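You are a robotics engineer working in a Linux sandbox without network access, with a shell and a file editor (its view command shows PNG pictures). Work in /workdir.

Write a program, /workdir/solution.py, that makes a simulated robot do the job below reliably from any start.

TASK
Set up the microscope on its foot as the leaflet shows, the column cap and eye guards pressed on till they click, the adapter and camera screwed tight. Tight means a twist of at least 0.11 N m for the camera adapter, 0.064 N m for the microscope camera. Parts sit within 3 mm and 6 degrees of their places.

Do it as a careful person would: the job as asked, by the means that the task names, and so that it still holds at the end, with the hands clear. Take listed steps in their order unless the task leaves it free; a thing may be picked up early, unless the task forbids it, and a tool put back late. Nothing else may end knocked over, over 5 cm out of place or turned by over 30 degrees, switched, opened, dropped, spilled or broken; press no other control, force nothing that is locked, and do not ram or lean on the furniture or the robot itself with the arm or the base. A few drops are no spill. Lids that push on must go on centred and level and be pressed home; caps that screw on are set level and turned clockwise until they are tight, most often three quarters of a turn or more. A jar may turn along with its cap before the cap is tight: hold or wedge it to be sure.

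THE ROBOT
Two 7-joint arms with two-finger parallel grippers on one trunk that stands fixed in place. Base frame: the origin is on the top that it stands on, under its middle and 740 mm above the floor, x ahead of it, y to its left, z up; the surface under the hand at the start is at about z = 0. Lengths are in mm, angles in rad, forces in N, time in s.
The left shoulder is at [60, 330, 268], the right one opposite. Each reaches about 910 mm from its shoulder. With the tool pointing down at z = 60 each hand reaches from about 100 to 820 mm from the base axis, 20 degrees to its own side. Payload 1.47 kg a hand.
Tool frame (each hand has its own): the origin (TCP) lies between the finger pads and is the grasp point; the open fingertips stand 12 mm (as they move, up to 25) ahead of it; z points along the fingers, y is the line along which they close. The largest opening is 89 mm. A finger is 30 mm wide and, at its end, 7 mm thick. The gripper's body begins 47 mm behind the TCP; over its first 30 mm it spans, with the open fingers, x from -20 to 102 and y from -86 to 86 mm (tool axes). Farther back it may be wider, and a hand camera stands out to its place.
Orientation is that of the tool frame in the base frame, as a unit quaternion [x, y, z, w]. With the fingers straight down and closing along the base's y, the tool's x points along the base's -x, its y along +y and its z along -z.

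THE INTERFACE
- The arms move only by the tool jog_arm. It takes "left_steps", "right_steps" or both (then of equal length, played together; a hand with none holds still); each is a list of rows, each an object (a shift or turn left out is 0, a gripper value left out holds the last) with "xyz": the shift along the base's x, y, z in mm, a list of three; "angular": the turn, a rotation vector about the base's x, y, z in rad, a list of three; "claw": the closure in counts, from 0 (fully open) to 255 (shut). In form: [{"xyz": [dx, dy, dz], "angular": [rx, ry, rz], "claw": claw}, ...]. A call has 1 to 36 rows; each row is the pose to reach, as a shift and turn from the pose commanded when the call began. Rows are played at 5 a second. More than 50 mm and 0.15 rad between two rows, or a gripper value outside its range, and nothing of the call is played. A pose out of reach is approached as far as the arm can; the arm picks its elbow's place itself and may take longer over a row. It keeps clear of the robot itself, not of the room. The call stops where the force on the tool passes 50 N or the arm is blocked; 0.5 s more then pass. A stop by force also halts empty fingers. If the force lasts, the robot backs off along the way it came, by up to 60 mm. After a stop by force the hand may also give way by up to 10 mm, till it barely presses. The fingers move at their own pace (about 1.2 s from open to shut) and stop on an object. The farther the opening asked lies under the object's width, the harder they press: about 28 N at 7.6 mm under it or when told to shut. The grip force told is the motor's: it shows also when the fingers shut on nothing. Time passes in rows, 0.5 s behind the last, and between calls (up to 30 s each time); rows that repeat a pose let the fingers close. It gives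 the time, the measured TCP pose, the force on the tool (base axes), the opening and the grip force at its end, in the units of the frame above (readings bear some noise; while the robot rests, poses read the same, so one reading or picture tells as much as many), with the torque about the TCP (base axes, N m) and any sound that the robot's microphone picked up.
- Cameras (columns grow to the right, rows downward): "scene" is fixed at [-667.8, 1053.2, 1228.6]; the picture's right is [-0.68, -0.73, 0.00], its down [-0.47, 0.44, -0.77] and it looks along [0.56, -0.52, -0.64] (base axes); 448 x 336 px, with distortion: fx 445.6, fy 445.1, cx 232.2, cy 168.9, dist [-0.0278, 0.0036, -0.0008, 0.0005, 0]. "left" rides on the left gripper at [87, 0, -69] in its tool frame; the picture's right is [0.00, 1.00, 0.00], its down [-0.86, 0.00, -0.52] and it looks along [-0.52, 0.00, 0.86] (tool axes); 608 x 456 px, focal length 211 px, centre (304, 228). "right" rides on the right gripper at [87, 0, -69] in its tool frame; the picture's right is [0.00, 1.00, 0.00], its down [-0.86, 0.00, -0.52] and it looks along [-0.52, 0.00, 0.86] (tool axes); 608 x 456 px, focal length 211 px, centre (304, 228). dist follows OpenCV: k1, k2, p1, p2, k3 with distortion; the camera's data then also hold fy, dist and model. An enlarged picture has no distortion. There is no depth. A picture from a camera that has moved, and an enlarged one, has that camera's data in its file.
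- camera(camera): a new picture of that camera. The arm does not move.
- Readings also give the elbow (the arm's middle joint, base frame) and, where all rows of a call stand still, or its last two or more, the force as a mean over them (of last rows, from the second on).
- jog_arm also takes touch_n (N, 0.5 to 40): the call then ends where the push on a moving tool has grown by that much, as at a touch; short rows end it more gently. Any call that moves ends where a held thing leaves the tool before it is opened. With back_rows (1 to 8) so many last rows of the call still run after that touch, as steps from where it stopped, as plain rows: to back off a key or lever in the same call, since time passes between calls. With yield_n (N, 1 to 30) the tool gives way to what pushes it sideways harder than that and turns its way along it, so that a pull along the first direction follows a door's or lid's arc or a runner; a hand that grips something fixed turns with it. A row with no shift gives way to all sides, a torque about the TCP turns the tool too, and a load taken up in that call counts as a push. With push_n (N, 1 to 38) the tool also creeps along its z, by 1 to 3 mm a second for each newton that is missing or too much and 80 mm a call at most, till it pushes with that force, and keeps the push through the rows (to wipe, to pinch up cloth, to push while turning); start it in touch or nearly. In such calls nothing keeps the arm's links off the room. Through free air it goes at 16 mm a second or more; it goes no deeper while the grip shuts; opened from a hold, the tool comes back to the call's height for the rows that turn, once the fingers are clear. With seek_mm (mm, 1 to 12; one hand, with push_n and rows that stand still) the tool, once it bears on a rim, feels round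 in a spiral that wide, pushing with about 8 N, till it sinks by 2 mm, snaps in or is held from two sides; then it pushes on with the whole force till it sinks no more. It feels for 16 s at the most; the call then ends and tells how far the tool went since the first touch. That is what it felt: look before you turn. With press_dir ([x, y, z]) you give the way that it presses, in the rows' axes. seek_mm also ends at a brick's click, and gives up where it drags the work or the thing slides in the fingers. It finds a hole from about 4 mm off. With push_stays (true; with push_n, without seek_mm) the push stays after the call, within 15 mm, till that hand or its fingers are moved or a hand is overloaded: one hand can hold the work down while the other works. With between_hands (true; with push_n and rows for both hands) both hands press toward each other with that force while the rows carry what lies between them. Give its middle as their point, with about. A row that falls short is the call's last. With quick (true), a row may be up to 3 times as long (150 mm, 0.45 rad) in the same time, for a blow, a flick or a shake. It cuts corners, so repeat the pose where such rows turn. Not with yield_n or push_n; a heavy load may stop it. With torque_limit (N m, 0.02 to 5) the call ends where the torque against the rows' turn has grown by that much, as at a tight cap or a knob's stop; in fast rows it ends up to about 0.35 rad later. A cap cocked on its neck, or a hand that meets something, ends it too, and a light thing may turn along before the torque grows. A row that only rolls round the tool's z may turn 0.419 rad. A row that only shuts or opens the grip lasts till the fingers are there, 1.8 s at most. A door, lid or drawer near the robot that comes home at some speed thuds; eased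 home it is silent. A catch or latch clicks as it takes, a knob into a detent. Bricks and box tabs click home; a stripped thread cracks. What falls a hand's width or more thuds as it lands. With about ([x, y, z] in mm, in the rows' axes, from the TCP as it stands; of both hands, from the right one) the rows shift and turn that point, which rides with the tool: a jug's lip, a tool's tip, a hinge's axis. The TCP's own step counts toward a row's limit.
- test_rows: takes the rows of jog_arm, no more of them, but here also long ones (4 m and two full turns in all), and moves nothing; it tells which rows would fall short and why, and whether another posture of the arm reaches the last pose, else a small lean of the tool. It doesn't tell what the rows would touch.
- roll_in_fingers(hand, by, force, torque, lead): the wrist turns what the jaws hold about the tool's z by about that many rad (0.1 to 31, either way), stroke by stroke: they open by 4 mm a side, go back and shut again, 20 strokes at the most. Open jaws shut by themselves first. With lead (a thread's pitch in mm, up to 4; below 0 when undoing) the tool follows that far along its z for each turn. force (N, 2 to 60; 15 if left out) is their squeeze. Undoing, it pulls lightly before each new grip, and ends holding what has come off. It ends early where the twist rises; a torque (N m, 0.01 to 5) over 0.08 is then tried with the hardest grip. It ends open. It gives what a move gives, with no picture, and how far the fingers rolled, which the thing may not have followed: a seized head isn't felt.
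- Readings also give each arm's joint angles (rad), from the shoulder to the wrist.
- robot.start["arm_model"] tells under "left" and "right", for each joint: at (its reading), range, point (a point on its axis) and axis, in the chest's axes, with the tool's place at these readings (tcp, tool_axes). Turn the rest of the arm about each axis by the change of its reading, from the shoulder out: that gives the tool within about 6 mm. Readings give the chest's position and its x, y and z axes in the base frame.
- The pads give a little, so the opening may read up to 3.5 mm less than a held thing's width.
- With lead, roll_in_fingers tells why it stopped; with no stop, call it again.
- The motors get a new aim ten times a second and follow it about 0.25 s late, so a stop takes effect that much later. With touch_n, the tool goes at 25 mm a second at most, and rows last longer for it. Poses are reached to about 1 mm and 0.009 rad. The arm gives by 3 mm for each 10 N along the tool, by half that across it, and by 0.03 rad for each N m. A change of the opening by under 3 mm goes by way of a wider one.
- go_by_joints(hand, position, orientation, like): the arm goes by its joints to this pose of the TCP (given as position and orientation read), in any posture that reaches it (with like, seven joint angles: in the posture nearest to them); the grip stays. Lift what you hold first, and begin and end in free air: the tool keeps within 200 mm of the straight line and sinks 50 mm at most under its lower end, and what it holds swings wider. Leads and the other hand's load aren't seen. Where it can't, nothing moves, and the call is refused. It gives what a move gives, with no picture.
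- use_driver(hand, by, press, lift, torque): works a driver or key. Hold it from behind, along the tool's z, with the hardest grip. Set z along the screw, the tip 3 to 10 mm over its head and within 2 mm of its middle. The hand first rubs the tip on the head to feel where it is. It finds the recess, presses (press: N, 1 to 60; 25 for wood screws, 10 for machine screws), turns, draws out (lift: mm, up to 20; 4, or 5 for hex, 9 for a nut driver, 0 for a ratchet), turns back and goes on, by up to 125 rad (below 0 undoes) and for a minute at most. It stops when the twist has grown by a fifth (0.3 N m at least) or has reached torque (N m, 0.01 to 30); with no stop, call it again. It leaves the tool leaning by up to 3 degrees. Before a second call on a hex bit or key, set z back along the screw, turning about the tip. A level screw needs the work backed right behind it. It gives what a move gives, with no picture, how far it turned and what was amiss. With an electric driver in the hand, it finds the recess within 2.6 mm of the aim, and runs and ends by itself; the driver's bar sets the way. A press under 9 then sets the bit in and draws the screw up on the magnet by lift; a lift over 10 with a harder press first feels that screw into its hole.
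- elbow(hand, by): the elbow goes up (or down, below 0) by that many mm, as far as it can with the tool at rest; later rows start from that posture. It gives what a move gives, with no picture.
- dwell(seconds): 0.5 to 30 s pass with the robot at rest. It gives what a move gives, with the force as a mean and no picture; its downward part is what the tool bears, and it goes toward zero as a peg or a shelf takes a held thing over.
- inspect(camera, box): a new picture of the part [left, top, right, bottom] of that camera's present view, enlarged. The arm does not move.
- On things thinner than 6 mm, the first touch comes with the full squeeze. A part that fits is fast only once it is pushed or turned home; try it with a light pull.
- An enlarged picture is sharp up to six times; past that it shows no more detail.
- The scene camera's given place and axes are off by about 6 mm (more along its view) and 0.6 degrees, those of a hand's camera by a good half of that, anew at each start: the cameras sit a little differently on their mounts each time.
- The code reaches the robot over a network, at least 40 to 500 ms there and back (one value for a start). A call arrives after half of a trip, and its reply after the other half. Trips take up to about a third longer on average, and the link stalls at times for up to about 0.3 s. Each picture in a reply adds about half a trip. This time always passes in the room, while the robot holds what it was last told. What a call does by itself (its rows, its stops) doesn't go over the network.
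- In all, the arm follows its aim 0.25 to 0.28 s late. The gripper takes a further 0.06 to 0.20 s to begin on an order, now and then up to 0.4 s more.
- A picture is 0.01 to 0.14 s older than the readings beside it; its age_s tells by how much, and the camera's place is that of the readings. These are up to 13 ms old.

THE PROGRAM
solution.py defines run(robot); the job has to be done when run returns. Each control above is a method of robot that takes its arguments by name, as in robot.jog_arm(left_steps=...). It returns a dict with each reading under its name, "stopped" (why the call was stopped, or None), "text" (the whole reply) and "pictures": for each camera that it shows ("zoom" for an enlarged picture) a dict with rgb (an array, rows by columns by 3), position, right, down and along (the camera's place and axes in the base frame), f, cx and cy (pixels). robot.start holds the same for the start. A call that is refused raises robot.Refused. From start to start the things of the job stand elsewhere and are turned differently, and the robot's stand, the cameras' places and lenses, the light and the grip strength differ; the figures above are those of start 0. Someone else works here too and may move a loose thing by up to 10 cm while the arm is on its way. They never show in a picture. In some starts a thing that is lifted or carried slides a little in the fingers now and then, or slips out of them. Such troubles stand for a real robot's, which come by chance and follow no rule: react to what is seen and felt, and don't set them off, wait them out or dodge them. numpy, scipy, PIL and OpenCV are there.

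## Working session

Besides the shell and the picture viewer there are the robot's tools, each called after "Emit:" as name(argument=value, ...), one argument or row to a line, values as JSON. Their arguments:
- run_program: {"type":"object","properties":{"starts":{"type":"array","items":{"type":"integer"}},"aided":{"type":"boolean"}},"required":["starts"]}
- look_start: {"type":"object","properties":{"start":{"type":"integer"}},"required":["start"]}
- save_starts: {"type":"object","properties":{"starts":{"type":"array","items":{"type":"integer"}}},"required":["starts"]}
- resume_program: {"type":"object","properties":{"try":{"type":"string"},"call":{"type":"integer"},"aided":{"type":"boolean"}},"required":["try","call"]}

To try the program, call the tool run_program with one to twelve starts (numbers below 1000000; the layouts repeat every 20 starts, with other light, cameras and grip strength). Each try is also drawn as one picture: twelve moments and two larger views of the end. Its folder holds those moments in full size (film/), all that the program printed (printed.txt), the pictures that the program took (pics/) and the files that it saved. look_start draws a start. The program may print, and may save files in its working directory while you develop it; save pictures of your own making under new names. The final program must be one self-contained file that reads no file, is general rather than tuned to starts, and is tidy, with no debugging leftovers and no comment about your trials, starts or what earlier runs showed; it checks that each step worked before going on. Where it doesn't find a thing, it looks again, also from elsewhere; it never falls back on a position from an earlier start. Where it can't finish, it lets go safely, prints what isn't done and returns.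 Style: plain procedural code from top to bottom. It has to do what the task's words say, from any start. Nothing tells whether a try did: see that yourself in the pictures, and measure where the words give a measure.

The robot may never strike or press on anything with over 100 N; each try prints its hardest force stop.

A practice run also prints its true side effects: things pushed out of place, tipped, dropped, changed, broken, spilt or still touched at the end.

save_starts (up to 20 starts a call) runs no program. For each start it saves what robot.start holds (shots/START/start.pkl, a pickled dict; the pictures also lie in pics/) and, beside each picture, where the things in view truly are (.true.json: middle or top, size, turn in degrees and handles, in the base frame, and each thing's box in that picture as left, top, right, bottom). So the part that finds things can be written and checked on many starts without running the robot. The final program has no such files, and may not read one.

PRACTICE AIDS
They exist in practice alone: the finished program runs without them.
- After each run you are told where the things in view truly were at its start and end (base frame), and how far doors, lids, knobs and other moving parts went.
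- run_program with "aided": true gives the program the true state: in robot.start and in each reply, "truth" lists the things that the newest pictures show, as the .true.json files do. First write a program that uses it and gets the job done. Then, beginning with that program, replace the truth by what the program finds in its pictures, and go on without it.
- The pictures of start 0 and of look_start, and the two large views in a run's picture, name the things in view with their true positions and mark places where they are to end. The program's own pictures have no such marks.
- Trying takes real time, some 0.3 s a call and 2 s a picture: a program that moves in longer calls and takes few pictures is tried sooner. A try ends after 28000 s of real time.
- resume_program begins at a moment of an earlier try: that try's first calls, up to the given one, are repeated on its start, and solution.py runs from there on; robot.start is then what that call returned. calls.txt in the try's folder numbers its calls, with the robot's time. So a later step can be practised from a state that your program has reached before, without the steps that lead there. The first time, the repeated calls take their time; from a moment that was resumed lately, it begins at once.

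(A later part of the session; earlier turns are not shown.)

Emit:
run_program(
  starts=[72,73,74,75,76,77,78,79,80,81,82,83],
  aided=true,
)

```text
start 72: the program ran to its end; ended at 1120 s after 504 calls; force stops 0; side effects: none; picture: runs/025_start72/film.png
truly, at the start (base frame, mm): microscope foot middle [388.0, -45.0, 39.0], turned 17.0 degrees; board clamp middle [162.0, 41.0, 8.0], turned 53.0 degrees; practice board middle [272.0, 205.0, 14.0], turned -90.0 degrees; spot lamp middle [406.0, 133.0, 34.0], turned 90.0 degrees; spot lamp middle [430.0, 297.0, 34.0], turned 58.0 degrees; microscope column middle [340.0, 215.0, 97.0], turned 138.0 degrees; spacer sleeve middle [348.0, 356.0, 18.0], turned 173.0 degrees; focus bracket middle [655.0, 123.0, 32.0], turned 153.0 degrees; zoom body middle [207.0, -102.0, 48.0], turned 170.0 degrees; prism head middle [370.0, -260.0, 35.0], turned -176.0 degrees; microscope eyepiece middle [285.0, -357.0, 25.0], turned 24.0 degrees; microscope eyepiece middle [472.0, -320.0, 25.0], turned 101.0 degrees; column cap middle [200.0, 188.0, 7.0], turned 65.0 degrees; eye guard middle [247.0, -211.0, 7.0], turned 86.0 degrees; eye guard middle [386.0, -368.0, 7.0], turned 179.0 degrees; camera adapter middle [201.0, -397.0, 18.0], turned -171.0 degrees
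truly, at the end (base frame, mm): microscope foot middle [388.0, -45.0, 39.0], turned 17.0 degrees; board clamp middle [392.0, -60.0, 26.0], turned -163.0 degrees; practice board middle [392.0, -59.0, 32.0], turned 17.0 degrees; spot lamp middle [337.0, -76.0, 52.0], turned 17.0 degrees; spot lamp middle [446.0, -42.0, 52.0], turned -163.0 degrees; microscope column middle [365.0, 31.0, 115.0], turned -163.0 degrees; spacer sleeve middle [364.0, 31.0, 96.0], turned -163.0 degrees; focus bracket middle [381.0, -21.0, 145.0], turned 17.0 degrees; zoom body middle [393.0, -61.0, 151.0], turned -167.0 degrees; prism head middle [394.0, -67.0, 219.0], turned 14.0 degrees; microscope eyepiece middle [374.0, -113.0, 248.0], turned -25.0 degrees; microscope eyepiece middle [434.0, -97.0, 248.0], turned -116.0 degrees; column cap middle [365.0, 30.0, 211.0], turned 128.0 degrees; eye guard middle [378.0, -128.0, 269.0], turned 45.0 degrees; eye guard middle [438.0, -113.0, 269.0], turned 114.0 degrees; camera adapter middle [388.0, -41.0, 251.0], turned 127.0 degrees
The microscope is set up.

start 73: the program ran to its end; ended at 1551 s after 650 calls; force stops 0; side effects: none; picture: runs/025_start73/film.png
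truly, at the start (base frame, mm): microscope foot middle [359.0, 103.0, 39.0], turned -87.0 degrees; board clamp middle [304.0, 443.0, 8.0], turned 100.0 degrees; practice board middle [222.0, 355.0, 14.0], turned -90.0 degrees; spot lamp middle [247.0, 264.0, 34.0], turned -100.0 degrees; spot lamp middle [465.0, 458.0, 34.0], turned -13.0 degrees; microscope column middle [65.0, 211.0, 97.0], turned 56.0 degrees; focus bracket middle [379.0, 273.0, 32.0], turned -90.0 degrees; zoom body middle [287.0, -326.0, 48.0], turned -102.0 degrees; prism head middle [362.0, -125.0, 35.0], turned 150.0 degrees; microscope eyepiece middle [264.0, -238.0, 25.0], turned -65.0 degrees; microscope eyepiece middle [173.0, -103.0, 25.0], turned -108.0 degrees; column cap middle [565.0, 246.0, 7.0], turned 154.0 degrees; eye guard middle [82.0, -121.0, 7.0], turned 100.0 degrees; eye guard middle [180.0, 85.0, 7.0], turned 177.0 degrees; camera adapter middle [439.0, -251.0, 18.0], turned -56.0 degrees; microscope camera middle [251.0, -60.0, 20.0], turned 6.0 degrees
truly, at the end (base frame, mm): microscope foot middle [358.0, 105.0, 39.0], turned -88.0 degrees; board clamp middle [343.0, 105.0, 26.0], turned -88.0 degrees; practice board middle [343.0, 104.0, 32.0], turned -88.0 degrees; spot lamp middle [344.0, 47.0, 52.0], turned 95.0 degrees; spot lamp middle [341.0, 161.0, 52.0], turned -88.0 degrees; spacer sleeve middle [437.0, 107.0, 96.0], turned 92.0 degrees; focus bracket middle [383.0, 107.0, 145.0], turned -88.0 degrees; zoom body middle [342.0, 106.0, 151.0], turned 92.0 degrees; prism head middle [336.0, 107.0, 219.0], turned -88.0 degrees; microscope eyepiece middle [298.0, 74.0, 248.0], turned -7.0 degrees; microscope eyepiece middle [295.0, 136.0, 248.0], turned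 -75.0 degrees; column cap middle [436.0, 109.0, 211.0], turned 133.0 degrees; eye guard middle [280.0, 136.0, 269.0], turned 21.0 degrees; eye guard middle [282.0, 74.0, 270.0], turned -63.0 degrees; camera adapter middle [363.0, 108.0, 251.0], turned -87.0 degrees; microscope camera middle [362.0, 108.0, 283.0], turned 92.0 degrees
The microscope is set up.

start 74: the program ran to its end; ended at 1407 s after 516 calls; force stops 0; side effects: none; picture: runs/025_start74/film.png
truly, at the start (base frame, mm): microscope foot middle [375.0, -137.0, 39.0], turned -92.0 degrees; board clamp middle [591.0, 103.0, 8.0], turned -16.0 degrees; practice board middle [272.0, 105.0, 14.0], turned -90.0 degrees; spot lamp middle [347.0, 121.0, 34.0], turned -114.0 degrees; spot lamp middle [406.0, 193.0, 34.0], turned 32.0 degrees; microscope column middle [585.0, -179.0, 97.0], turned 33.0 degrees; spacer sleeve middle [198.0, 256.0, 18.0], turned -72.0 degrees; focus bracket middle [582.0, -46.0, 32.0], turned -169.0 degrees; zoom body middle [341.0, -431.0, 48.0], turned 180.0 degrees; prism head middle [462.0, -325.0, 35.0], turned -86.0 degrees; microscope eyepiece middle [367.0, -308.0, 25.0], turned 143.0 degrees; microscope eyepiece middle [172.0, -478.0, 25.0], turned 75.0 degrees; column cap middle [474.0, 100.0, 7.0], turned -50.0 degrees; eye guard middle [225.0, -273.0, 7.0], turned 72.0 degrees; eye guard middle [459.0, -484.0, 7.0], turned -9.0 degrees; camera adapter middle [197.0, -192.0, 18.0], turned 131.0 degrees
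truly, at the end (base frame, mm): microscope foot middle [375.0, -137.0, 39.0], turned -92.0 degrees; board clamp middle [360.0, -137.0, 26.0], turned -92.0 degrees; practice board middle [360.0, -137.0, 32.0], turned -92.0 degrees; spot lamp middle [358.0, -194.0, 52.0], turned 88.0 degrees; spot lamp middle [362.0, -80.0, 52.0], turned -92.0 degrees; microscope column middle [454.0, -140.0, 115.0], turned -92.0 degrees; spacer sleeve middle [454.0, -140.0, 96.0], turned 88.0 degrees; focus bracket middle [400.0, -139.0, 145.0], turned -92.0 degrees; zoom body middle [358.0, -137.0, 151.0], turned -95.0 degrees; prism head middle [352.0, -137.0, 219.0], turned -95.0 degrees; microscope eyepiece middle [310.0, -165.0, 248.0], turned 124.0 degrees; microscope eyepiece middle [315.0, -103.0, 248.0], turned 119.0 degrees; column cap middle [453.0, -140.0, 211.0], turned -55.0 degrees; eye guard middle [299.0, -101.0, 269.0], turned 2.0 degrees; eye guard middle [294.0, -163.0, 269.0], turned -113.0 degrees; camera adapter middle [378.0, -139.0, 251.0], turned 24.0 degrees
The microscope is set up.

start 75: the program ran to its end; ended at 1060 s after 484 calls; force stops 0; side effects: none; picture: runs/025_start75/film.png
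truly, at the start (base frame, mm): microscope foot middle [370.0, -250.0, 39.0], turned -90.0 degrees; board clamp middle [313.0, 152.0, 8.0], turned 53.0 degrees; practice board middle [272.0, 5.0, 14.0], turned -90.0 degrees; spot lamp middle [632.0, -132.0, 34.0], turned 159.0 degrees; spot lamp middle [545.0, -173.0, 34.0], turned -28.0 degrees; microscope column middle [638.0, 10.0, 97.0], turned -161.0 degrees; spacer sleeve middle [464.0, 161.0, 18.0], turned 139.0 degrees; focus bracket middle [377.0, -103.0, 32.0], turned -85.0 degrees; zoom body middle [181.0, -359.0, 48.0], turned -37.0 degrees; prism head middle [368.0, -447.0, 35.0], turned -123.0 degrees; microscope eyepiece middle [229.0, -670.0, 25.0], turned 63.0 degrees; microscope eyepiece middle [329.0, -616.0, 25.0], turned 71.0 degrees; column cap middle [415.0, 51.0, 7.0], turned 94.0 degrees; eye guard middle [459.0, -623.0, 7.0], turned -175.0 degrees; eye guard middle [120.0, -518.0, 7.0], turned -144.0 degrees; camera adapter middle [235.0, -505.0, 18.0], turned -153.0 degrees
truly, at the end (base frame, mm): microscope foot middle [370.0, -250.0, 39.0], turned -90.0 degrees; board clamp middle [355.0, -250.0, 26.0], turned -90.0 degrees; practice board middle [355.0, -251.0, 32.0], turned -90.0 degrees; spot lamp middle [355.0, -307.0, 52.0], turned 90.0 degrees; spot lamp middle [355.0, -193.0, 52.0], turned -90.0 degrees; microscope column middle [449.0, -250.0, 115.0], turned 90.0 degrees; spacer sleeve middle [450.0, -250.0, 96.0], turned -90.0 degrees; focus bracket middle [395.0, -249.0, 145.0], turned -90.0 degrees; zoom body middle [354.0, -249.0, 151.0], turned 89.0 degrees; prism head middle [347.0, -248.0, 219.0], turned -91.0 degrees; microscope eyepiece middle [309.0, -217.0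, 248.0], turned 110.0 degrees; microscope eyepiece middle [307.0, -278.0, 248.0], turned 101.0 degrees; column cap middle [449.0, -250.0, 211.0], turned 11.0 degrees; eye guard middle [292.0, -278.0, 269.0], turned 129.0 degrees; eye guard middle [293.0, -216.0, 269.0], turned -21.0 degrees; camera adapter middle [374.0, -249.0, 251.0], turned -148.0 degrees
The microscope is set up.

start 76: the program ran to its end; ended at 1215 s after 525 calls; force stops 0; side effects: none; picture: runs/025_start76/film.png
truly, at the start (base frame, mm): microscope foot middle [290.0, -292.0, 39.0], turned 97.0 degrees; board clamp middle [129.0, 97.0, 8.0], turned -108.0 degrees; practice board middle [172.0, -45.0, 14.0], turned -90.0 degrees; spot lamp middle [282.0, 111.0, 34.0], turned -51.0 degrees; spot lamp middle [364.0, 73.0, 34.0], turned 174.0 degrees; microscope column middle [446.0, -55.0, 97.0], turned 52.0 degrees; spacer sleeve middle [495.0, -236.0, 18.0], turned -80.0 degrees; focus bracket middle [317.0, -85.0, 32.0], turned -134.0 degrees; zoom body middle [150.0, -553.0, 48.0], turned 1.0 degrees; prism head middle [358.0, -452.0, 35.0], turned -178.0 degrees; microscope eyepiece middle [364.0, -694.0, 25.0], turned -156.0 degrees; microscope eyepiece middle [-50.0, -481.0, 25.0], turned -64.0 degrees; column cap middle [518.0, -136.0, 7.0], turned -178.0 degrees; eye guard middle [152.0, -443.0, 7.0], turned 54.0 degrees; eye guard middle [95.0, -462.0, 7.0], turned 1.0 degrees; camera adapter middle [289.0, -731.0, 18.0], turned 5.0 degrees
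truly, at the end (base frame, mm): microscope foot middle [291.0, -292.0, 39.0], turned 97.0 degrees; board clamp middle [306.0, -290.0, 26.0], turned -83.0 degrees; practice board middle [306.0, -290.0, 32.0], turned 97.0 degrees; spot lamp middle [299.0, -234.0, 52.0], turned -83.0 degrees; spot lamp middle [312.0, -347.0, 52.0], turned 97.0 degrees; microscope column middle [212.0, -302.0, 115.0], turned 97.0 degrees; spacer sleeve middle [211.0, -301.0, 96.0], turned -83.0 degrees; focus bracket middle [266.0, -295.0, 145.0], turned 97.0 degrees; zoom body middle [307.0, -290.0, 151.0], turned 97.0 degrees; prism head middle [314.0, -290.0, 219.0], turned 98.0 degrees; microscope eyepiece middle [348.0, -253.0, 248.0], turned -104.0 degrees; microscope eyepiece middle [357.0, -315.0, 248.0], turned 17.0 degrees; column cap middle [213.0, -301.0, 211.0], turned 153.0 degrees; eye guard middle [364.0, -251.0, 269.0], turned -152.0 degrees; eye guard middle [373.0, -312.0, 269.0], turned -104.0 degrees; camera adapter middle [287.0, -294.0, 251.0], turned 59.0 degrees
The microscope is set up.

start 77: the program ran to its end; ended at 1098 s after 497 calls; force stops 0; side effects: none; picture: runs/025_start77/film.png
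truly, at the start (base frame, mm): microscope foot middle [367.0, 87.0, 39.0], turned -89.0 degrees; board clamp middle [591.0, 63.0, 8.0], turned 175.0 degrees; practice board middle [272.0, 305.0, 14.0], turned -90.0 degrees; spot lamp middle [481.0, 298.0, 34.0], turned 175.0 degrees; spot lamp middle [364.0, 364.0, 34.0], turned 156.0 degrees; microscope column middle [514.0, 478.0, 97.0], turned -23.0 degrees; spacer sleeve middle [371.0, 279.0, 18.0], turned 7.0 degrees; focus bracket middle [609.0, 234.0, 32.0], turned 159.0 degrees; zoom body middle [175.0, -81.0, 48.0], turned -44.0 degrees; prism head middle [466.0, -165.0, 35.0], turned 85.0 degrees; microscope eyepiece middle [170.0, 97.0, 25.0], turned 68.0 degrees; microscope eyepiece middle [314.0, -229.0, 25.0], turned 101.0 degrees; eye guard middle [131.0, -214.0, 7.0], turned -113.0 degrees; eye guard middle [363.0, -111.0, 7.0], turned 88.0 degrees; camera adapter middle [298.0, -381.0, 18.0], turned -108.0 degrees; microscope camera middle [482.0, -322.0, 20.0], turned 143.0 degrees
truly, at the end (base frame, mm): microscope foot middle [367.0, 87.0, 39.0], turned -89.0 degrees; board clamp middle [353.0, 86.0, 26.0], turned 90.0 degrees; practice board middle [353.0, 86.0, 32.0], turned -90.0 degrees; spot lamp middle [352.0, 144.0, 52.0], turned -90.0 degrees; spot lamp middle [353.0, 30.0, 52.0], turned 91.0 degrees; microscope column middle [447.0, 88.0, 115.0], turned -89.0 degrees; spacer sleeve middle [447.0, 88.0, 96.0], turned -90.0 degrees; focus bracket middle [393.0, 88.0, 145.0], turned -89.0 degrees; zoom body middle [352.0, 88.0, 151.0], turned 91.0 degrees; prism head middle [346.0, 88.0, 219.0], turned -88.0 degrees; microscope eyepiece middle [307.0, 56.0, 248.0], turned 139.0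 degrees; eye guard middle [289.0, 117.0, 269.0], turned -138.0 degrees; eye guard middle [292.0, 55.0, 269.0], turned -18.0 degrees; camera adapter middle [372.0, 89.0, 251.0], turned 140.0 degrees; microscope camera middle [372.0, 89.0, 283.0], turned -175.0 degrees; silicone pad middle [288.0, 615.0, 14.0], turned -90.0 degrees
The microscope is set up.

start 78: the program ran to its end; ended at 1540 s after 703 calls; force stops 0; side effects: none; picture: runs/025_start78/film.png
truly, at the start (base frame, mm): microscope foot middle [375.0, 9.0, 39.0], turned -91.0 degrees; board clamp middle [530.0, 147.0, 8.0], turned 12.0 degrees; practice board middle [272.0, 205.0, 14.0], turned -90.0 degrees; spot lamp middle [455.0, 394.0, 34.0], turned 119.0 degrees; spot lamp middle [463.0, 248.0, 34.0], turned 32.0 degrees; microscope column middle [371.0, 302.0, 97.0], turned 176.0 degrees; spacer sleeve middle [202.0, 288.0, 18.0], turned -16.0 degrees; focus bracket middle [593.0, 2.0, 32.0], turned -18.0 degrees; zoom body middle [155.0, -153.0, 48.0], turned 162.0 degrees; prism head middle [422.0, -163.0, 35.0], turned -73.0 degrees; microscope eyepiece middle [352.0, -276.0, 25.0], turned 160.0 degrees; microscope eyepiece middle [448.0, -498.0, 25.0], turned 54.0 degrees; column cap middle [470.0, 330.0, 7.0], turned -107.0 degrees; eye guard middle [216.0, -479.0, 7.0], turned -147.0 degrees; eye guard middle [386.0, -360.0, 7.0], turned 11.0 degrees; camera adapter middle [174.0, -272.0, 18.0], turned -80.0 degrees
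truly, at the end (base frame, mm): microscope foot middle [375.0, 9.0, 39.0], turned -91.0 degrees; board clamp middle [360.0, 9.0, 26.0], turned -91.0 degrees; practice board middle [360.0, 9.0, 32.0], turned -91.0 degrees; spot lamp middle [360.0, -48.0, 52.0], turned 89.0 degrees; spot lamp middle [361.0, 66.0, 52.0], turned -91.0 degrees; microscope column middle [455.0, 7.0, 115.0], turned 89.0 degrees; spacer sleeve middle [455.0, 8.0, 96.0], turned -91.0 degrees; focus bracket middle [400.0, 8.0, 145.0], turned -91.0 degrees; zoom body middle [359.0, 8.0, 151.0], turned 91.0 degrees; prism head middle [353.0, 8.0, 219.0], turned -88.0 degrees; microscope eyepiece middle [73.0, -4.0, 15.0], turned 103.0 degrees; column cap middle [454.0, 7.0, 211.0], turned -107.0 degrees; eye guard middle [216.0, -479.0, 7.0], turned -147.0 degrees; eye guard middle [386.0, -360.0, 7.0], turned 11.0 degrees; camera adapter middle [174.0, -272.0, 18.0], turned -80.0 degrees; microscope camera middle [305.0, -392.0, 20.0], turned 142.0 degrees
Not done: eyepiece, guard, guard, adapter, camera

start 79: the program ran to its end; ended at 1174 s after 517 calls; force stops 0; side effects: none; picture: runs/025_start79/film.png
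truly, at the start (base frame, mm): microscope foot middle [425.0, 6.0, 39.0], turned -170.0 degrees; board clamp middle [484.0, 363.0, 8.0], turned -178.0 degrees; practice board middle [272.0, 305.0, 14.0], turned -90.0 degrees; spot lamp middle [437.0, 255.0, 34.0], turned -177.0 degrees; spot lamp middle [364.0, 212.0, 34.0], turned -157.0 degrees; microscope column middle [182.0, 197.0, 97.0], turned 160.0 degrees; spacer sleeve middle [567.0, 131.0, 18.0], turned -79.0 degrees; focus bracket middle [208.0, 438.0, 32.0], turned -93.0 degrees; zoom body middle [99.0, -189.0, 48.0], turned -74.0 degrees; prism head middle [453.0, -194.0, 35.0], turned -2.0 degrees; microscope eyepiece middle [357.0, -233.0, 25.0], turned 88.0 degrees; microscope eyepiece middle [280.0, 20.0, 25.0], turned 119.0 degrees; column cap middle [374.0, 360.0, 7.0], turned 20.0 degrees; eye guard middle [260.0, -193.0, 7.0], turned -46.0 degrees; eye guard middle [250.0, -53.0, 7.0], turned -99.0 degrees; camera adapter middle [272.0, -256.0, 18.0], turned 171.0 degrees
truly, at the end (base frame, mm): microscope foot middle [425.0, 6.0, 39.0], turned -170.0 degrees; board clamp middle [423.0, 20.0, 26.0], turned -170.0 degrees; practice board middle [423.0, 21.0, 32.0], turned -170.0 degrees; spot lamp middle [478.0, 30.0, 52.0], turned -169.0 degrees; spot lamp middle [366.0, 10.0, 52.0], turned 11.0 degrees; microscope column middle [440.0, -72.0, 115.0], turned 10.0 degrees; spacer sleeve middle [439.0, -73.0, 96.0], turned 10.0 degrees; focus bracket middle [430.0, -19.0, 145.0], turned -170.0 degrees; zoom body middle [424.0, 22.0, 151.0], turned -169.0 degrees; prism head middle [422.0, 28.0, 219.0], turned -168.0 degrees; microscope eyepiece middle [444.0, 73.0, 248.0], turned 51.0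 degrees; microscope eyepiece middle [384.0, 60.0, 248.0], turned 42.0 degrees; column cap middle [440.0, -71.0, 211.0], turned -89.0 degrees; eye guard middle [380.0, 75.0, 269.0], turned 149.0 degrees; eye guard middle [441.0, 89.0, 269.0], turned -117.0 degrees; camera adapter middle [428.0, 2.0, 251.0], turned 90.0 degrees
The microscope is set up.

start 80: the program ran to its end; ended at 1063 s after 476 calls; force stops 0; side effects: none; picture: runs/025_start80/film.png
truly, at the start (base frame, mm): microscope foot middle [370.0, 150.0, 39.0], turned -90.0 degrees; board clamp middle [391.0, 311.0, 8.0], turned -48.0 degrees; practice board middle [272.0, 405.0, 14.0], turned -90.0 degrees; spot lamp middle [237.0, 310.0, 34.0], turned 9.0 degrees; spot lamp middle [472.0, 434.0, 34.0], turned 157.0 degrees; microscope column middle [628.0, 376.0, 97.0], turned 4.0 degrees; spacer sleeve middle [378.0, 538.0, 18.0], turned -127.0 degrees; focus bracket middle [575.0, 251.0, 32.0], turned 100.0 degrees; zoom body middle [152.0, 190.0, 48.0], turned 173.0 degrees; prism head middle [443.0, -68.0, 35.0], turned 63.0 degrees; microscope eyepiece middle [225.0, 5.0, 25.0], turned -176.0 degrees; microscope eyepiece middle [452.0, -213.0, 25.0], turned 121.0 degrees; column cap middle [509.0, 363.0, 7.0], turned -41.0 degrees; eye guard middle [175.0, 74.0, 7.0], turned 180.0 degrees; eye guard middle [134.0, -257.0, 7.0], turned -137.0 degrees; camera adapter middle [341.0, -53.0, 18.0], turned -91.0 degrees
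truly, at the end (base frame, mm): microscope foot middle [370.0, 150.0, 39.0], turned -90.0 degrees; board clamp middle [355.0, 150.0, 26.0], turned -90.0 degrees; practice board middle [355.0, 148.0, 33.0], turned -90.0 degrees; spot lamp middle [355.0, 93.0, 52.0], turned 90.0 degrees; spot lamp middle [355.0, 207.0, 52.0], turned -90.0 degrees; microscope column middle [449.0, 150.0, 115.0], turned -90.0 degrees; spacer sleeve middle [450.0, 150.0, 96.0], turned 90.0 degrees; focus bracket middle [395.0, 150.0, 145.0], turned -90.0 degrees; zoom body middle [354.0, 149.0, 151.0], turned 90.0 degrees; prism head middle [348.0, 149.0, 219.0], turned -89.0 degrees; microscope eyepiece middle [308.0, 179.0, 248.0], turned -108.0 degrees; microscope eyepiece middle [309.0, 117.0, 248.0], turned 168.0 degrees; column cap middle [449.0, 150.0, 211.0], turned -73.0 degrees; eye guard middle [294.0, 117.0, 269.0], turned -161.0 degrees; eye guard middle [292.0, 178.0, 269.0], turned 46.0 degrees; camera adapter middle [375.0, 149.0, 251.0], turned -125.0 degrees
The microscope is set up.

start 81: the program ran to its end; ended at 1647 s after 676 calls; force stops 0; side effects: none; picture: runs/025_start81/film.png
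truly, at the start (base frame, mm): microscope foot middle [367.0, 47.0, 39.0], turned -97.0 degrees; board clamp middle [196.0, 210.0, 8.0], turned 140.0 degrees; practice board middle [272.0, 305.0, 14.0], turned -90.0 degrees; spot lamp middle [564.0, 246.0, 34.0], turned -134.0 degrees; spot lamp middle [140.0, 450.0, 34.0], turned 11.0 degrees; microscope column middle [477.0, 260.0, 97.0], turned 168.0 degrees; spacer sleeve middle [536.0, 148.0, 18.0], turned 9.0 degrees; focus bracket middle [374.0, 378.0, 32.0], turned -175.0 degrees; zoom body middle [369.0, -380.0, 48.0], turned 74.0 degrees; prism head middle [436.0, -167.0, 35.0], turned -80.0 degrees; microscope eyepiece middle [177.0, -97.0, 25.0], turned 124.0 degrees; microscope eyepiece middle [340.0, -196.0, 25.0], turned -80.0 degrees; column cap middle [458.0, 461.0, 7.0], turned -38.0 degrees; eye guard middle [304.0, -113.0, 7.0], turned 99.0 degrees; eye guard middle [437.0, -291.0, 7.0], turned -20.0 degrees; camera adapter middle [260.0, -374.0, 18.0], turned 116.0 degrees
truly, at the end (base frame, mm): microscope foot middle [367.0, 47.0, 39.0], turned -97.0 degrees; board clamp middle [352.0, 48.0, 26.0], turned 83.0 degrees; practice board middle [352.0, 48.0, 32.0], turned -97.0 degrees; spot lamp middle [359.0, 105.0, 52.0], turned -97.0 degrees; spot lamp middle [346.0, -8.0, 52.0], turned 83.0 degrees; microscope column middle [446.0, 37.0, 115.0], turned 83.0 degrees; spacer sleeve middle [447.0, 37.0, 96.0], turned -97.0 degrees; focus bracket middle [392.0, 43.0, 145.0], turned -97.0 degrees; zoom body middle [352.0, 49.0, 151.0], turned -99.0 degrees; prism head middle [345.0, 49.0, 219.0], turned -97.0 degrees; microscope eyepiece middle [303.0, 24.0, 248.0], turned 141.0 degrees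; microscope eyepiece middle [310.0, 85.0, 248.0], turned -52.0 degrees; column cap middle [445.0, 37.0, 211.0], turned -153.0 degrees; eye guard middle [295.0, 87.0, 269.0], turned -131.0 degrees; eye guard middle [287.0, 26.0, 269.0], turned -117.0 degrees; camera adapter middle [372.0, 46.0, 251.0], turned 31.0 degrees
The microscope is set up.

start 82: the program ran to its end; ended at 1194 s after 529 calls; force stops 0; side effects: none; picture: runs/025_start82/film.png
truly, at the start (base frame, mm): microscope foot middle [177.0, -130.0, 39.0], turned 15.0 degrees; board clamp middle [334.0, -71.0, 8.0], turned 80.0 degrees; practice board middle [222.0, 55.0, 14.0], turned -90.0 degrees; spot lamp middle [393.0, 102.0, 34.0], turned 20.0 degrees; spot lamp middle [409.0, 228.0, 34.0], turned 97.0 degrees; microscope column middle [286.0, 124.0, 97.0], turned -2.0 degrees; spacer sleeve middle [116.0, 194.0, 18.0], turned 169.0 degrees; focus bracket middle [599.0, -10.0, 32.0], turned 102.0 degrees; zoom body middle [503.0, -140.0, 48.0], turned 151.0 degrees; prism head middle [421.0, -433.0, 35.0], turned 92.0 degrees; microscope eyepiece middle [90.0, -444.0, 25.0], turned -53.0 degrees; microscope eyepiece middle [403.0, -329.0, 25.0], turned -172.0 degrees; column cap middle [476.0, 48.0, 7.0], turned 106.0 degrees; eye guard middle [400.0, -597.0, 7.0], turned 120.0 degrees; eye guard middle [226.0, -306.0, 7.0], turned -115.0 degrees; camera adapter middle [337.0, -410.0, 18.0], turned 179.0 degrees
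truly, at the end (base frame, mm): microscope foot middle [176.0, -128.0, 39.0], turned 16.0 degrees; board clamp middle [181.0, -142.0, 26.0], turned 16.0 degrees; practice board middle [181.0, -142.0, 32.0], turned 16.0 degrees; spot lamp middle [126.0, -158.0, 52.0], turned 16.0 degrees; spot lamp middle [235.0, -127.0, 52.0], turned -164.0 degrees; microscope column middle [154.0, -52.0, 115.0], turned 16.0 degrees; spacer sleeve middle [155.0, -51.0, 96.0], turned -164.0 degrees; focus bracket middle [169.0, -104.0, 145.0], turned 16.0 degrees; zoom body middle [181.0, -144.0, 151.0], turned 13.0 degrees; prism head middle [182.0, -150.0, 219.0], turned 15.0 degrees; microscope eyepiece middle [162.0, -196.0, 248.0], turned 30.0 degrees; microscope eyepiece middle [222.0, -180.0, 248.0], turned 109.0 degrees; column cap middle [155.0, -53.0, 211.0], turned -173.0 degrees; eye guard middle [226.0, -195.0, 269.0], turned 127.0 degrees; eye guard middle [166.0, -211.0, 269.0], turned -39.0 degrees; camera adapter middle [175.0, -124.0, 251.0], turned -129.0 degrees
The microscope is set up.

start 83: the program ran to its end; ended at 1718 s after 686 calls; force stops 0; side effects: none; picture: runs/025_start83/film.png
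truly, at the start (base frame, mm): microscope foot middle [297.0, 193.0, 39.0], turned -88.0 degrees; board clamp middle [169.0, 370.0, 8.0], turned -127.0 degrees; practice board middle [272.0, 405.0, 14.0], turned -90.0 degrees; spot lamp middle [431.0, 439.0, 34.0], turned -159.0 degrees; spot lamp middle [329.0, 565.0, 34.0], turned -128.0 degrees; microscope column middle [499.0, 570.0, 97.0], turned 165.0 degrees; spacer sleeve middle [484.0, 175.0, 18.0], turned -1.0 degrees; focus bracket middle [515.0, 336.0, 32.0], turned 75.0 degrees; zoom body middle [178.0, -21.0, 48.0], turned -159.0 degrees; prism head middle [384.0, -28.0, 35.0], turned -131.0 degrees; microscope eyepiece middle [255.0, -239.0, 25.0], turned -64.0 degrees; microscope eyepiece middle [494.0, -58.0, 25.0], turned 143.0 degrees; column cap middle [359.0, 331.0, 7.0], turned 156.0 degrees; eye guard middle [498.0, 47.0, 7.0], turned 100.0 degrees; eye guard middle [363.0, -175.0, 7.0], turned 160.0 degrees; microscope camera middle [490.0, -230.0, 20.0], turned -37.0 degrees
truly, at the end (base frame, mm): microscope foot middle [297.0, 193.0, 39.0], turned -88.0 degrees; board clamp middle [283.0, 193.0, 26.0], turned -88.0 degrees; practice board middle [283.0, 193.0, 32.0], turned -88.0 degrees; spot lamp middle [280.0, 250.0, 52.0], turned -87.0 degrees; spot lamp middle [284.0, 136.0, 52.0], turned 93.0 degrees; microscope column middle [377.0, 197.0, 115.0], turned 92.0 degrees; spacer sleeve middle [377.0, 197.0, 96.0], turned -88.0 degrees; focus bracket middle [322.0, 195.0, 145.0], turned -88.0 degrees; zoom body middle [282.0, 194.0, 151.0], turned -89.0 degrees; prism head middle [275.0, 194.0, 219.0], turned -88.0 degrees; microscope eyepiece middle [235.0, 223.0, 248.0],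 turned 92.0 degrees; column cap middle [376.0, 197.0, 211.0], turned 99.0 degrees; eye guard middle [219.0, 222.0, 269.0], turned 171.0 degrees; eye guard middle [221.0, 160.0, 269.0], turned 118.0 degrees; camera adapter middle [302.0, 195.0, 251.0], turned -106.0 degrees; microscope camera middle [301.0, 195.0, 283.0], turned 96.0 degrees
The microscope is set up.
```

```bash
cd /workdir; wc -l src/*.py; ls runs | tail -30; cat dev/mk.sh; cat dev/hook.py; python dev/lg.py 025_start78 'STEP 11' 0 120 200
```

```text
   71 src/10_geometry.py
  113 src/20_parts.py
  437 src/30_vision.py
  127 src/40_arms.py
  123 src/50_room.py
  313 src/60_plan.py
  283 src/70_look.py
  382 src/80_job.py
 1849 total
021_start55
021_start56
021_start57
021_start58
021_start59
021_start60
021_start61
021_start62
021_start63
022_start57
023_start64
023_start65
023_start66
023_start67
024_start68
024_start69
024_start70
024_start71
025_start72
025_start73
025_start74
025_start75
025_start76
025_start77
025_start78
025_start79
025_start80
025_start81
025_start82
025_start83
#!/bin/bash
# mk.sh [state file] [stop at len(built)] [extra.py]
cd /workdir; { cat src/*.py; [ -n "$1" ] && echo "STATE = '/workdir/$1'"; [ -n "$2" ] && echo "STOP = $2"; [ -n "$3" ] && cat $3; cat dev/hook.py; } > solution.py; python -m py_compile solution.py && python -m pyflakes solution.py 2>/dev/null | head

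# ---- dev hook
import warnings as _w; _w.filterwarnings("ignore", "Gimbal")
import pickle as _pk, time as _tm, traceback as _tb, resource as _rs
class _Rec:
    def __init__(s, robot):
        s._r = robot; s.start = robot.start; s.Refused = robot.Refused; s.n = 0
        s.f = open('calls.pkl', 'wb'); _pk.dump(('start', {}, s._pack(robot.start)), s.f)
    def _pack(s, r):
        r = dict(r)
        if r.get('pictures'):
            r['pictures'] = {k: {**p, 'rgb': cv2.imencode('.png', p['rgb'])[1]} for k, p in r['pictures'].items()}
        return r
    def __getattr__(s, name):
        def call(**k):
            s.n += 1
            try: r = getattr(s._r, name)(**k)
            except s.Refused as e:
                _pk.dump((name, k, ('refused', str(e))), s.f); s.f.flush(); note('REFUSED', name, e); raise
            _pk.dump((name, k, s._pack(r)), s.f); s.f.flush()
            return r
        return call
_log = []; _rec = []
def note(*a):
    def f(x):
        if isinstance(x, np.ndarray) and x.shape == (4, 4):
            return str(np.round(x[:3, 3], 1).tolist()) + str(np.round(Rotation.from_matrix(x[:3, :3]).as_euler('ZYX', degrees=True), 1).tolist())
        if isinstance(x, (np.ndarray, float, np.floating)): return str(np.round(np.asarray(x, float), 2).tolist())
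        if isinstance(x, (tuple, list)): return '(' + ' '.join(map(f, x)) + ')'
        return str(x)
    _log[0].write('%d t%.0f ' % (_rec[0].n if _rec else 0, readings.get('time', 0)) + ' '.join(map(f, a)) + '\n'); _log[0].flush()
def said():
    return ' | '.join(l for l in readings['text'].split('\n') if not l.startswith(('time', 'left', 'right', 'chest')))[:300]
_run = run
def run(robot):
    _log[:] = [open('log.txt', 'w')]; _rec[:] = [_Rec(robot)]; t = _tm.time(); c = _tm.process_time()
    try: _run(_rec[0])
    except Exception: note(_tb.format_exc()); print(_tb.format_exc()[-600:])
    note('END real %.0f cpu %.0f rss %d' % (_tm.time() - t, _tm.process_time() - c, _rs.getrusage(0).ru_maxrss // 1024))
import copy as _cp, os as _os
_do_step = do_step
def do_step(robot, step):
    _pk.dump(dict(things=things, built=built, room=room, mounts=mounts, table_tints=table_tints,
                  f={h: robot.start['pictures'][h]['f'] for h in HANDS}), open('state_%d.pkl' % robot.n, 'wb'))
    note('STEP', len(built), step['kind'], _tm.strftime('%H:%M:%S'), 'cpu %.0f rss %d' % (_tm.process_time(), _rs.getrusage(0).ru_maxrss // 1024))
    ok = _do_step(robot, step)
    return ok and len(built) < globals().get('STOP', 99)
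if globals().get('STATE'):
    def get_to_know(robot):
        s = _pk.load(open(STATE, 'rb'))
        things[:] = s['things']; built[:] = s['built']; room.update(s['room']); mounts.update(s['mounts']); table_tints.update(s['table_tints'])
        robot.start['pictures'] = {h: {'f': s['f'][h]} for h in HANDS}
        return True
246 STEP 11 eyepiece 02:47:21 cpu 101 rss 279
246 PLAN eyepiece 0.14 left [0,0,47][45,0,180] None False
250 seen eyepiece [351,-276,0][-80,0,0] 0.84 (0.5 2.3)
253 gripped [0.21,-0.39,0.31] 29.6 28.2 [0.5,-0.7,-0.1]
255 travel left [282,-21,293][-51,-24,-153] False None [-3.91,-2.39,7.07] [0.74,-0.44,0.48,2.37,-0.47,0.97,0.64]
255 LOST [307,-24,262][-90,-0.2,36] 25.6 
258 measured zoom [0.8,-0.3,0.0][3.5,-0.4,0.7] 0.75
258 measured head [0.4,0.2,-0.1][-0.6,0.3,-0.3] 0.92
258 seated eyepiece [-1.4,0.7,6.9][1.2,4.9,-0.8] 0.32
265 measured zoom [-0.5,0.2,-0.5][-1.1,-0.2,0.2] 0.92
265 measured head [0.3,0.1,0.2][0.9,-0.1,-0.2] 0.91
265 seated eyepiece [-0.8,-1.2,0.3][0.2,0.2,0.6] 0.18
289 recognise eyepiece (([526,-186,14][-1.0,-11,90] 1.06))
295 confirm [531,-197,14][6.7,-11,90] 0.19 0.55
323 recognise eyepiece (([562,-213,14][-36,-11,90] 1.05))
329 confirm [562,-213,14][-35,-11,90] 0.25 0.68
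340 UNREACHABLE left [221,-226,215][30,0,180] left hand would fall short: row 13,14,15,16 (row 13: the arm would meet the other arm; short by 17.0 mm and 0.017 rad; no clear posture reaches the last p
344 UNREACHABLE left [221,-226,215][30,0,180] left hand would fall short: row 21 (row 21: the arm would meet the other arm; short by 26.0 mm and 0.0 rad; no clear posture reaches the last pose from he
345 UNREACHABLE left [170,-174,215][60,0,180] left hand would fall short: row 19,20 (row 19: the arm would meet the other arm; short by 44.0 mm and 0.0 rad; no clear posture reaches the last pose from
370 recognise eyepiece (([544,-199,49][-81,0,180] 1.02
377 confirm [539,-207,49][-87,0,-180] 0.31 0.77
402 recognise eyepiece (([231,-661,14][90,-11,90] 1.05
408 confirm [237,-663,14][90,-11,90] 0.09 0.57
416 recognise eyepiece (([437,645,14][71,-11,90] 1.08
423 confirm [476,639,49][-81,0,-180] 0.25 0.78
439 recognise eyepiece (([555,-380,14][-173,-11,90] 1.18))
446 confirm [555,-378,14][-173,-11,90] 0.3 0.69
454 recognise eyepiece (([551,816,14][178,-11,90] 1.02))
459 confirm [561,819,14][179,-11,90] 0.4 0.72
474 PLAN eyepiece 0.32 right [0,0,47][-135,0,-180] None False
480 seen eyepiece [449,-498,0.0][42,0,0.0] 0.81 (1.3 0.45)
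483 gripped [0.07,-0.2,-0.15] 29.3 27.6 [0.8,0.4,0.2]
489 held eyepiece [0.3,-0.1,-1.0][0,-0.2,0] 0.89
489 measured zoom [0,0,0.0][0,0,0.0] 0.0
489 measured head [0.2,-0.5,0.3][0.1,0.1,0.1] 0.86
490 aligned [0.41,09,23] [-0.3,-0.26,-0.55] [01,0,0] 29.3 
491 touch [0.43,-0.29,0.12] [0.17,-0.67,0.61] [03,0,0.03] 29.3 stopped in row 10 (right hand): TOUCH
491 RELEASE [329,-24,228][-88,-0.1,36] 29.3 stopped in row 10 (right hand): TOUCH
494 measured zoom [0,0.1,0.0][0.2,0,-0.1] 0.62
494 measured head [-0.1,-0.5,-0.1][-0.2,0,0.0] 0.88
494 seated eyepiece [0.2,-0.4,0.2][0,-0.1,0.1] 0.85
41 lines
```

```bash
cd /workdir; cat src/10_geometry.py src/20_parts.py
```

```text
import functools
import itertools

import cv2
import numpy as np
from scipy.spatial import ConvexHull
from scipy.spatial.transform import Rotation


# ------------------------------------------------------------------ frames

UP = np.array([0, 0, 1.])


def frame(x=0., y=0., z=0., yaw=0., pitch=0., roll=0.):
    """A pose as a 4 x 4 matrix, from mm and degrees."""
    T = np.eye(4)
    T[:3, :3] = Rotation.from_euler('ZYX', [yaw, pitch, roll], degrees=True).as_matrix()
    T[:3, 3] = x, y, z
    return T


def nudge(step):
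    """A pose from a shift and a rotation vector."""
    T = np.eye(4)
    T[:3, :3] = cv2.Rodrigues(np.array(step[3:6], float))[0]
    T[:3, 3] = step[:3]
    return T


def turn_of(T):
    return Rotation.from_matrix(T[:3, :3]).as_rotvec()


def inv(T):
    return np.linalg.inv(T)


def step_to(A, B):
    """The shift and rotation vector that lead from one pose to another, in the first one's frame."""
    return np.append(inv(A)[:3] @ B[:, 3], turn_of(inv(A) @ B))


def turned(pose, count):
    """A pose turned about its own z to so many even steps."""
    return pose @ np.array([frame(yaw=yaw) for yaw in np.arange(0, 360, 360 / count)])


def carry(T, points):
    points = np.asarray(points, float)
    return cv2.transform(points.reshape(-1, 1, 3), T[:3]).reshape(points.shape) if points.size else points


def shifted(T, by):
    U = T.copy()
    U[..., :3, 3] += by
    return U


def norm(v):
    return np.sqrt(np.einsum('...i,...i', v, v))


def unit(v):
    return v / (norm(v)[..., None] + 1e-12)


def apart(A, B):
    """Distance in mm and angle in degrees between two poses."""
    return norm(A[:3, 3] - B[:3, 3]), np.degrees(norm(turn_of(inv(A) @ B)))


# ------------------------------------------------------------------ shapes

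def outline(w, d, r, z):
    """36 points round a rectangle with rounded corners."""
    angle = (np.arange(4)[:, None] + np.linspace(0, 1, 9)) * np.pi / 2
    r = np.clip(r, 0.05, min(w, d) / 2 - 1e-3)
    x = np.array([[1], [-1], [-1], [1]]) * (w / 2 - r) + r * np.cos(angle)
    y = np.array([[1], [1], [-1], [-1]]) * (d / 2 - r) + r * np.sin(angle)
    return np.stack([x.ravel(), y.ravel(), np.full(36, float(z))], 1)


def block(shade, w, d, r, z0, z1, top=0., bottom=0., hole=None, at=np.eye(4)):
    """A rounded prism with bevels at its top and bottom, and points along its facets' edges.

    hole is (width, depth, corner radius, lead-in), open at the top.
    """
    rings = [(w - 2 * bottom, d - 2 * bottom, r - bottom, z0)] if bottom else []
    rings += [(w, d, r, z0 + bottom), (w, d, r, z1 - top)]
    if top:
        rings.append((w - 2 * top, d - 2 * top, r - top, z1))
    hull = np.concatenate([outline(*ring)[::2] for ring in rings])
    if hole:
        hw, hd, hr, lead = hole
        rings += [(hw + 2 * lead, hd + 2 * lead, hr + lead, z1), (hw, hd, hr, z1 - lead), (hw, hd, hr, z0)]
    corners = np.array([outline(*ring) for ring in rings])
    along, up = np.roll(corners, -1, 1) - corners, corners[1:] - corners[:-1]
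    sides = unit(np.cross(along[:-1] + along[1:], up))
    flat = np.broadcast_to([0., 0., 1.], (1, 36, 3))
    facets = np.concatenate([-flat, sides, flat])
    start, step, one, other = (np.concatenate(pair).reshape(-1, 3) for pair in (
        (corners, corners[:-1]), (along, up), (facets[:-1], sides), (facets[1:], np.roll(sides, 1, 1))))
    counts = (norm(step) / 2 + np.arange(len(step)) * 0.618 % 1).astype(int) * (norm(step) > 0.1)
    k = np.repeat(np.arange(len(step)), counts)
    share = (np.concatenate([np.arange(count) for count in counts]) + 0.5) / counts[k]
    points, turn = start[k] + share[:, None] * step[k], at[:3, :3].T
    ring = np.concatenate([np.arange(len(rings)), np.arange(1, len(rings))]).repeat(36)[k]
    return {'shade': shade, 'into': inv(at), 'size': (w, d, r, z0, z1), 'bevel': max(top, bottom), 'hole': hole,
            'hull': carry(at, hull), 'points': carry(at, points), 'tangents': unit(step[k]) @ turn,
            'facets': (one[k] @ turn, other[k] @ turn), 'in hole': (ring == len(rings) - 1) & bool(hole)}


def disc(shade, d, z0, z1, top=0., bottom=0., bore=None, at=np.eye(4)):
    """A round block; bore is (diameter, lead-in)."""
    return block(shade, d, d, d / 2, z0, z1, top, bottom, bore and (bore[0], bore[0], bore[0] / 2, bore[1]), at)


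def rod(shade, d, start, end, top=0.):
    at = frame(*start)
    at[:3, :3] = Rotation.align_vectors([np.subtract(end, start)], [[0, 0, 1]])[0].as_matrix()
    return disc(shade, d, 0, norm(np.subtract(end, start)), top, at=at)


def corner_distance(a, b):
    """Signed distance to a square corner, from those to its two faces."""
    return np.sqrt(np.maximum(a, 0) ** 2 + np.maximum(b, 0) ** 2) + np.minimum(np.maximum(a, b), 0)


def distance_to(shape, points):
    """Signed distance from points to a shape's blocks, their holes filled."""
    nearest = np.inf
    for solid in shape:
        w, d, r, z0, z1 = solid['size']
        local = carry(solid['into'], points)
        x, y, end = (np.abs(local[..., k] - centre) - half
                     for k, centre, half in ((0, 0, w / 2 - r), (1, 0, d / 2 - r), (2, (z0 + z1) / 2, (z1 - z0) / 2)))
        nearest = np.minimum(nearest, corner_distance(corner_distance(x, y) - r, end))
    return nearest


# The parts, each upright with its origin under the feature that it is fitted by.
BOTH = (1, -1)
TUBES = [frame(side * 31, -41, 60.4, roll=35) for side in BOTH]
SHAPES = {
    'foot': [block('white', 164, 220, 20, 0, 18, 2),
             block('white', 53, 43, 6, 18, 78, hole=(36.6, 26.6, 0.3, 2), at=frame(y=80)),
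             block('black', 90, 64, 3, 18, 20, hole=(81, 55, 0.3, 0.5), at=frame(y=-15))]
    + [block('metal', 8, 14, 1, 18, 31.3, 1, at=frame(side * 64, -15)) for side in BOTH],
    'clamp': [block('yellow', 80, 54, 3, 0, 12.5, 1, 1)]
    + [block('black', 10, 42.5, 1, 12.5, 15, at=frame(side * 31.4)) for side in BOTH]
    + [block('black', 10, 6, 1, 12.5, 15, at=frame(i * 23.2, j * 18.4)) for i in BOTH for j in BOTH],
    'board': [block('green', 52, 30, 1.5, 0, 1.6), block('metal', 19, 24, 0.3, 1.6, 3, at=frame(-13.5)),
              block('black', 12, 12, 0.2, 1.6, 2.6, at=frame(9))],
    'lamp': [block('black', 25.4, 31.4, 5, 0, 23, 1.5), rod('metal', 6.2, (0, 0, 23), (-3.9, 0, 43)),
             rod('metal', 6.2, (-3.9, 0, 43), (-0.9, 0, 57.2)), rod('metal', 6.2, (-0.9, 0, 57.2), (8.3, 0, 62.7)),
             rod('black', 15, (8.3, 0, 62.7), (22.5, 0, 51.6))],
    'column': [block('steel', 36, 26, 2, 0, 184, 1.5, 1.5), disc('metal', 14, 184, 194, 1.5),
               block('black', 5, 26.4, 0.2, 20, 170)],
    'sleeve': [block('blue', 46.8, 36.8, 4.3, 0, 36, hole=(36.8, 26.8, 0.3, 1.6))],
    'bracket': [block('white', 50.8, 40.4, 5, 0, 64, hole=(36.8, 26.6, 0.3, 0.1)),
                block('white', 44.3, 44.6, 3, 0, 44, 2, at=frame(y=-44)),
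                disc('white', 65.8, 0, 14.2, bore=(48, 2), at=frame(y=-95))]
    + [rod('black', 34.5, (side * 22, -42, 24), (side * 37.7, -42, 24), 2) for side in BOTH],
    'cap': [disc('black', 30, 0, 14, 2.7), disc('black', 14.4, -0.05, 0)],
    'zoom': [block('white', 54, 56, 7, 26.7, 83, 1.5, 1), disc('black', 46.6, 0, 26.7),
             block('metal', 32, 24, 2, 83, 96, 1.8)]
    + [rod('black', 24, (side * 27, 0, 42.4), (side * 37, 0, 42.4), 1.5) for side in BOTH],
    'head': [block('black', 53.8, 55.6, 3, 0, 15.3), block('white', 54, 72, 7, 15.3, 47.8, 3.9, 2, at=frame(y=8.3)),
             disc('metal', 22, 47.8, 55, 1.5, at=frame(y=22.4)), disc('black', 15.7, 55, 55.2, at=frame(y=22.4))]
    + [disc('black', 31.9, -22.9, 0, bore=(23.6, 1.5), at=tube) for tube in TUBES]
    + [disc('white', 38, -44, -22.9, 2.8, 3, at=tube) for tube in TUBES],
    'eyepiece': [disc('metal', 23, 0, 20, 0, 0.8), disc('black', 30.2, 20, 44, 0.8, 0.8),
                 disc('black', 26, 44, 49, 1.5), disc('lens', 17.6, 49, 49.2)],
    'guard': [disc('black', 35, 0, 14, bore=(26.6, 2.2))],
    'adapter': [disc('metal', 32, 0, 30, 1.5), disc('black', 23.8, 30, 34.5, 1), disc('metal', 22.4, -0.05, 0)],
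    'camera': [disc('black', 34, 0, 8, bore=(24.4, 0.1)), block('blue', 46, 46, 5, 8, 40, 1.5, 1.5)],
}

# How many turns about its axis leave a part looking the same.
SYMMETRY = {'foot': 1, 'clamp': 2, 'board': 1, 'lamp': 1, 'column': 2, 'sleeve': 2, 'bracket': 1, 'cap': 24,
            'zoom': 2, 'head': 1, 'eyepiece': 24, 'guard': 24, 'adapter': 24, 'camera': 4}

REVERSIBLE = ('sleeve', 'guard')      # the same at both ends
```

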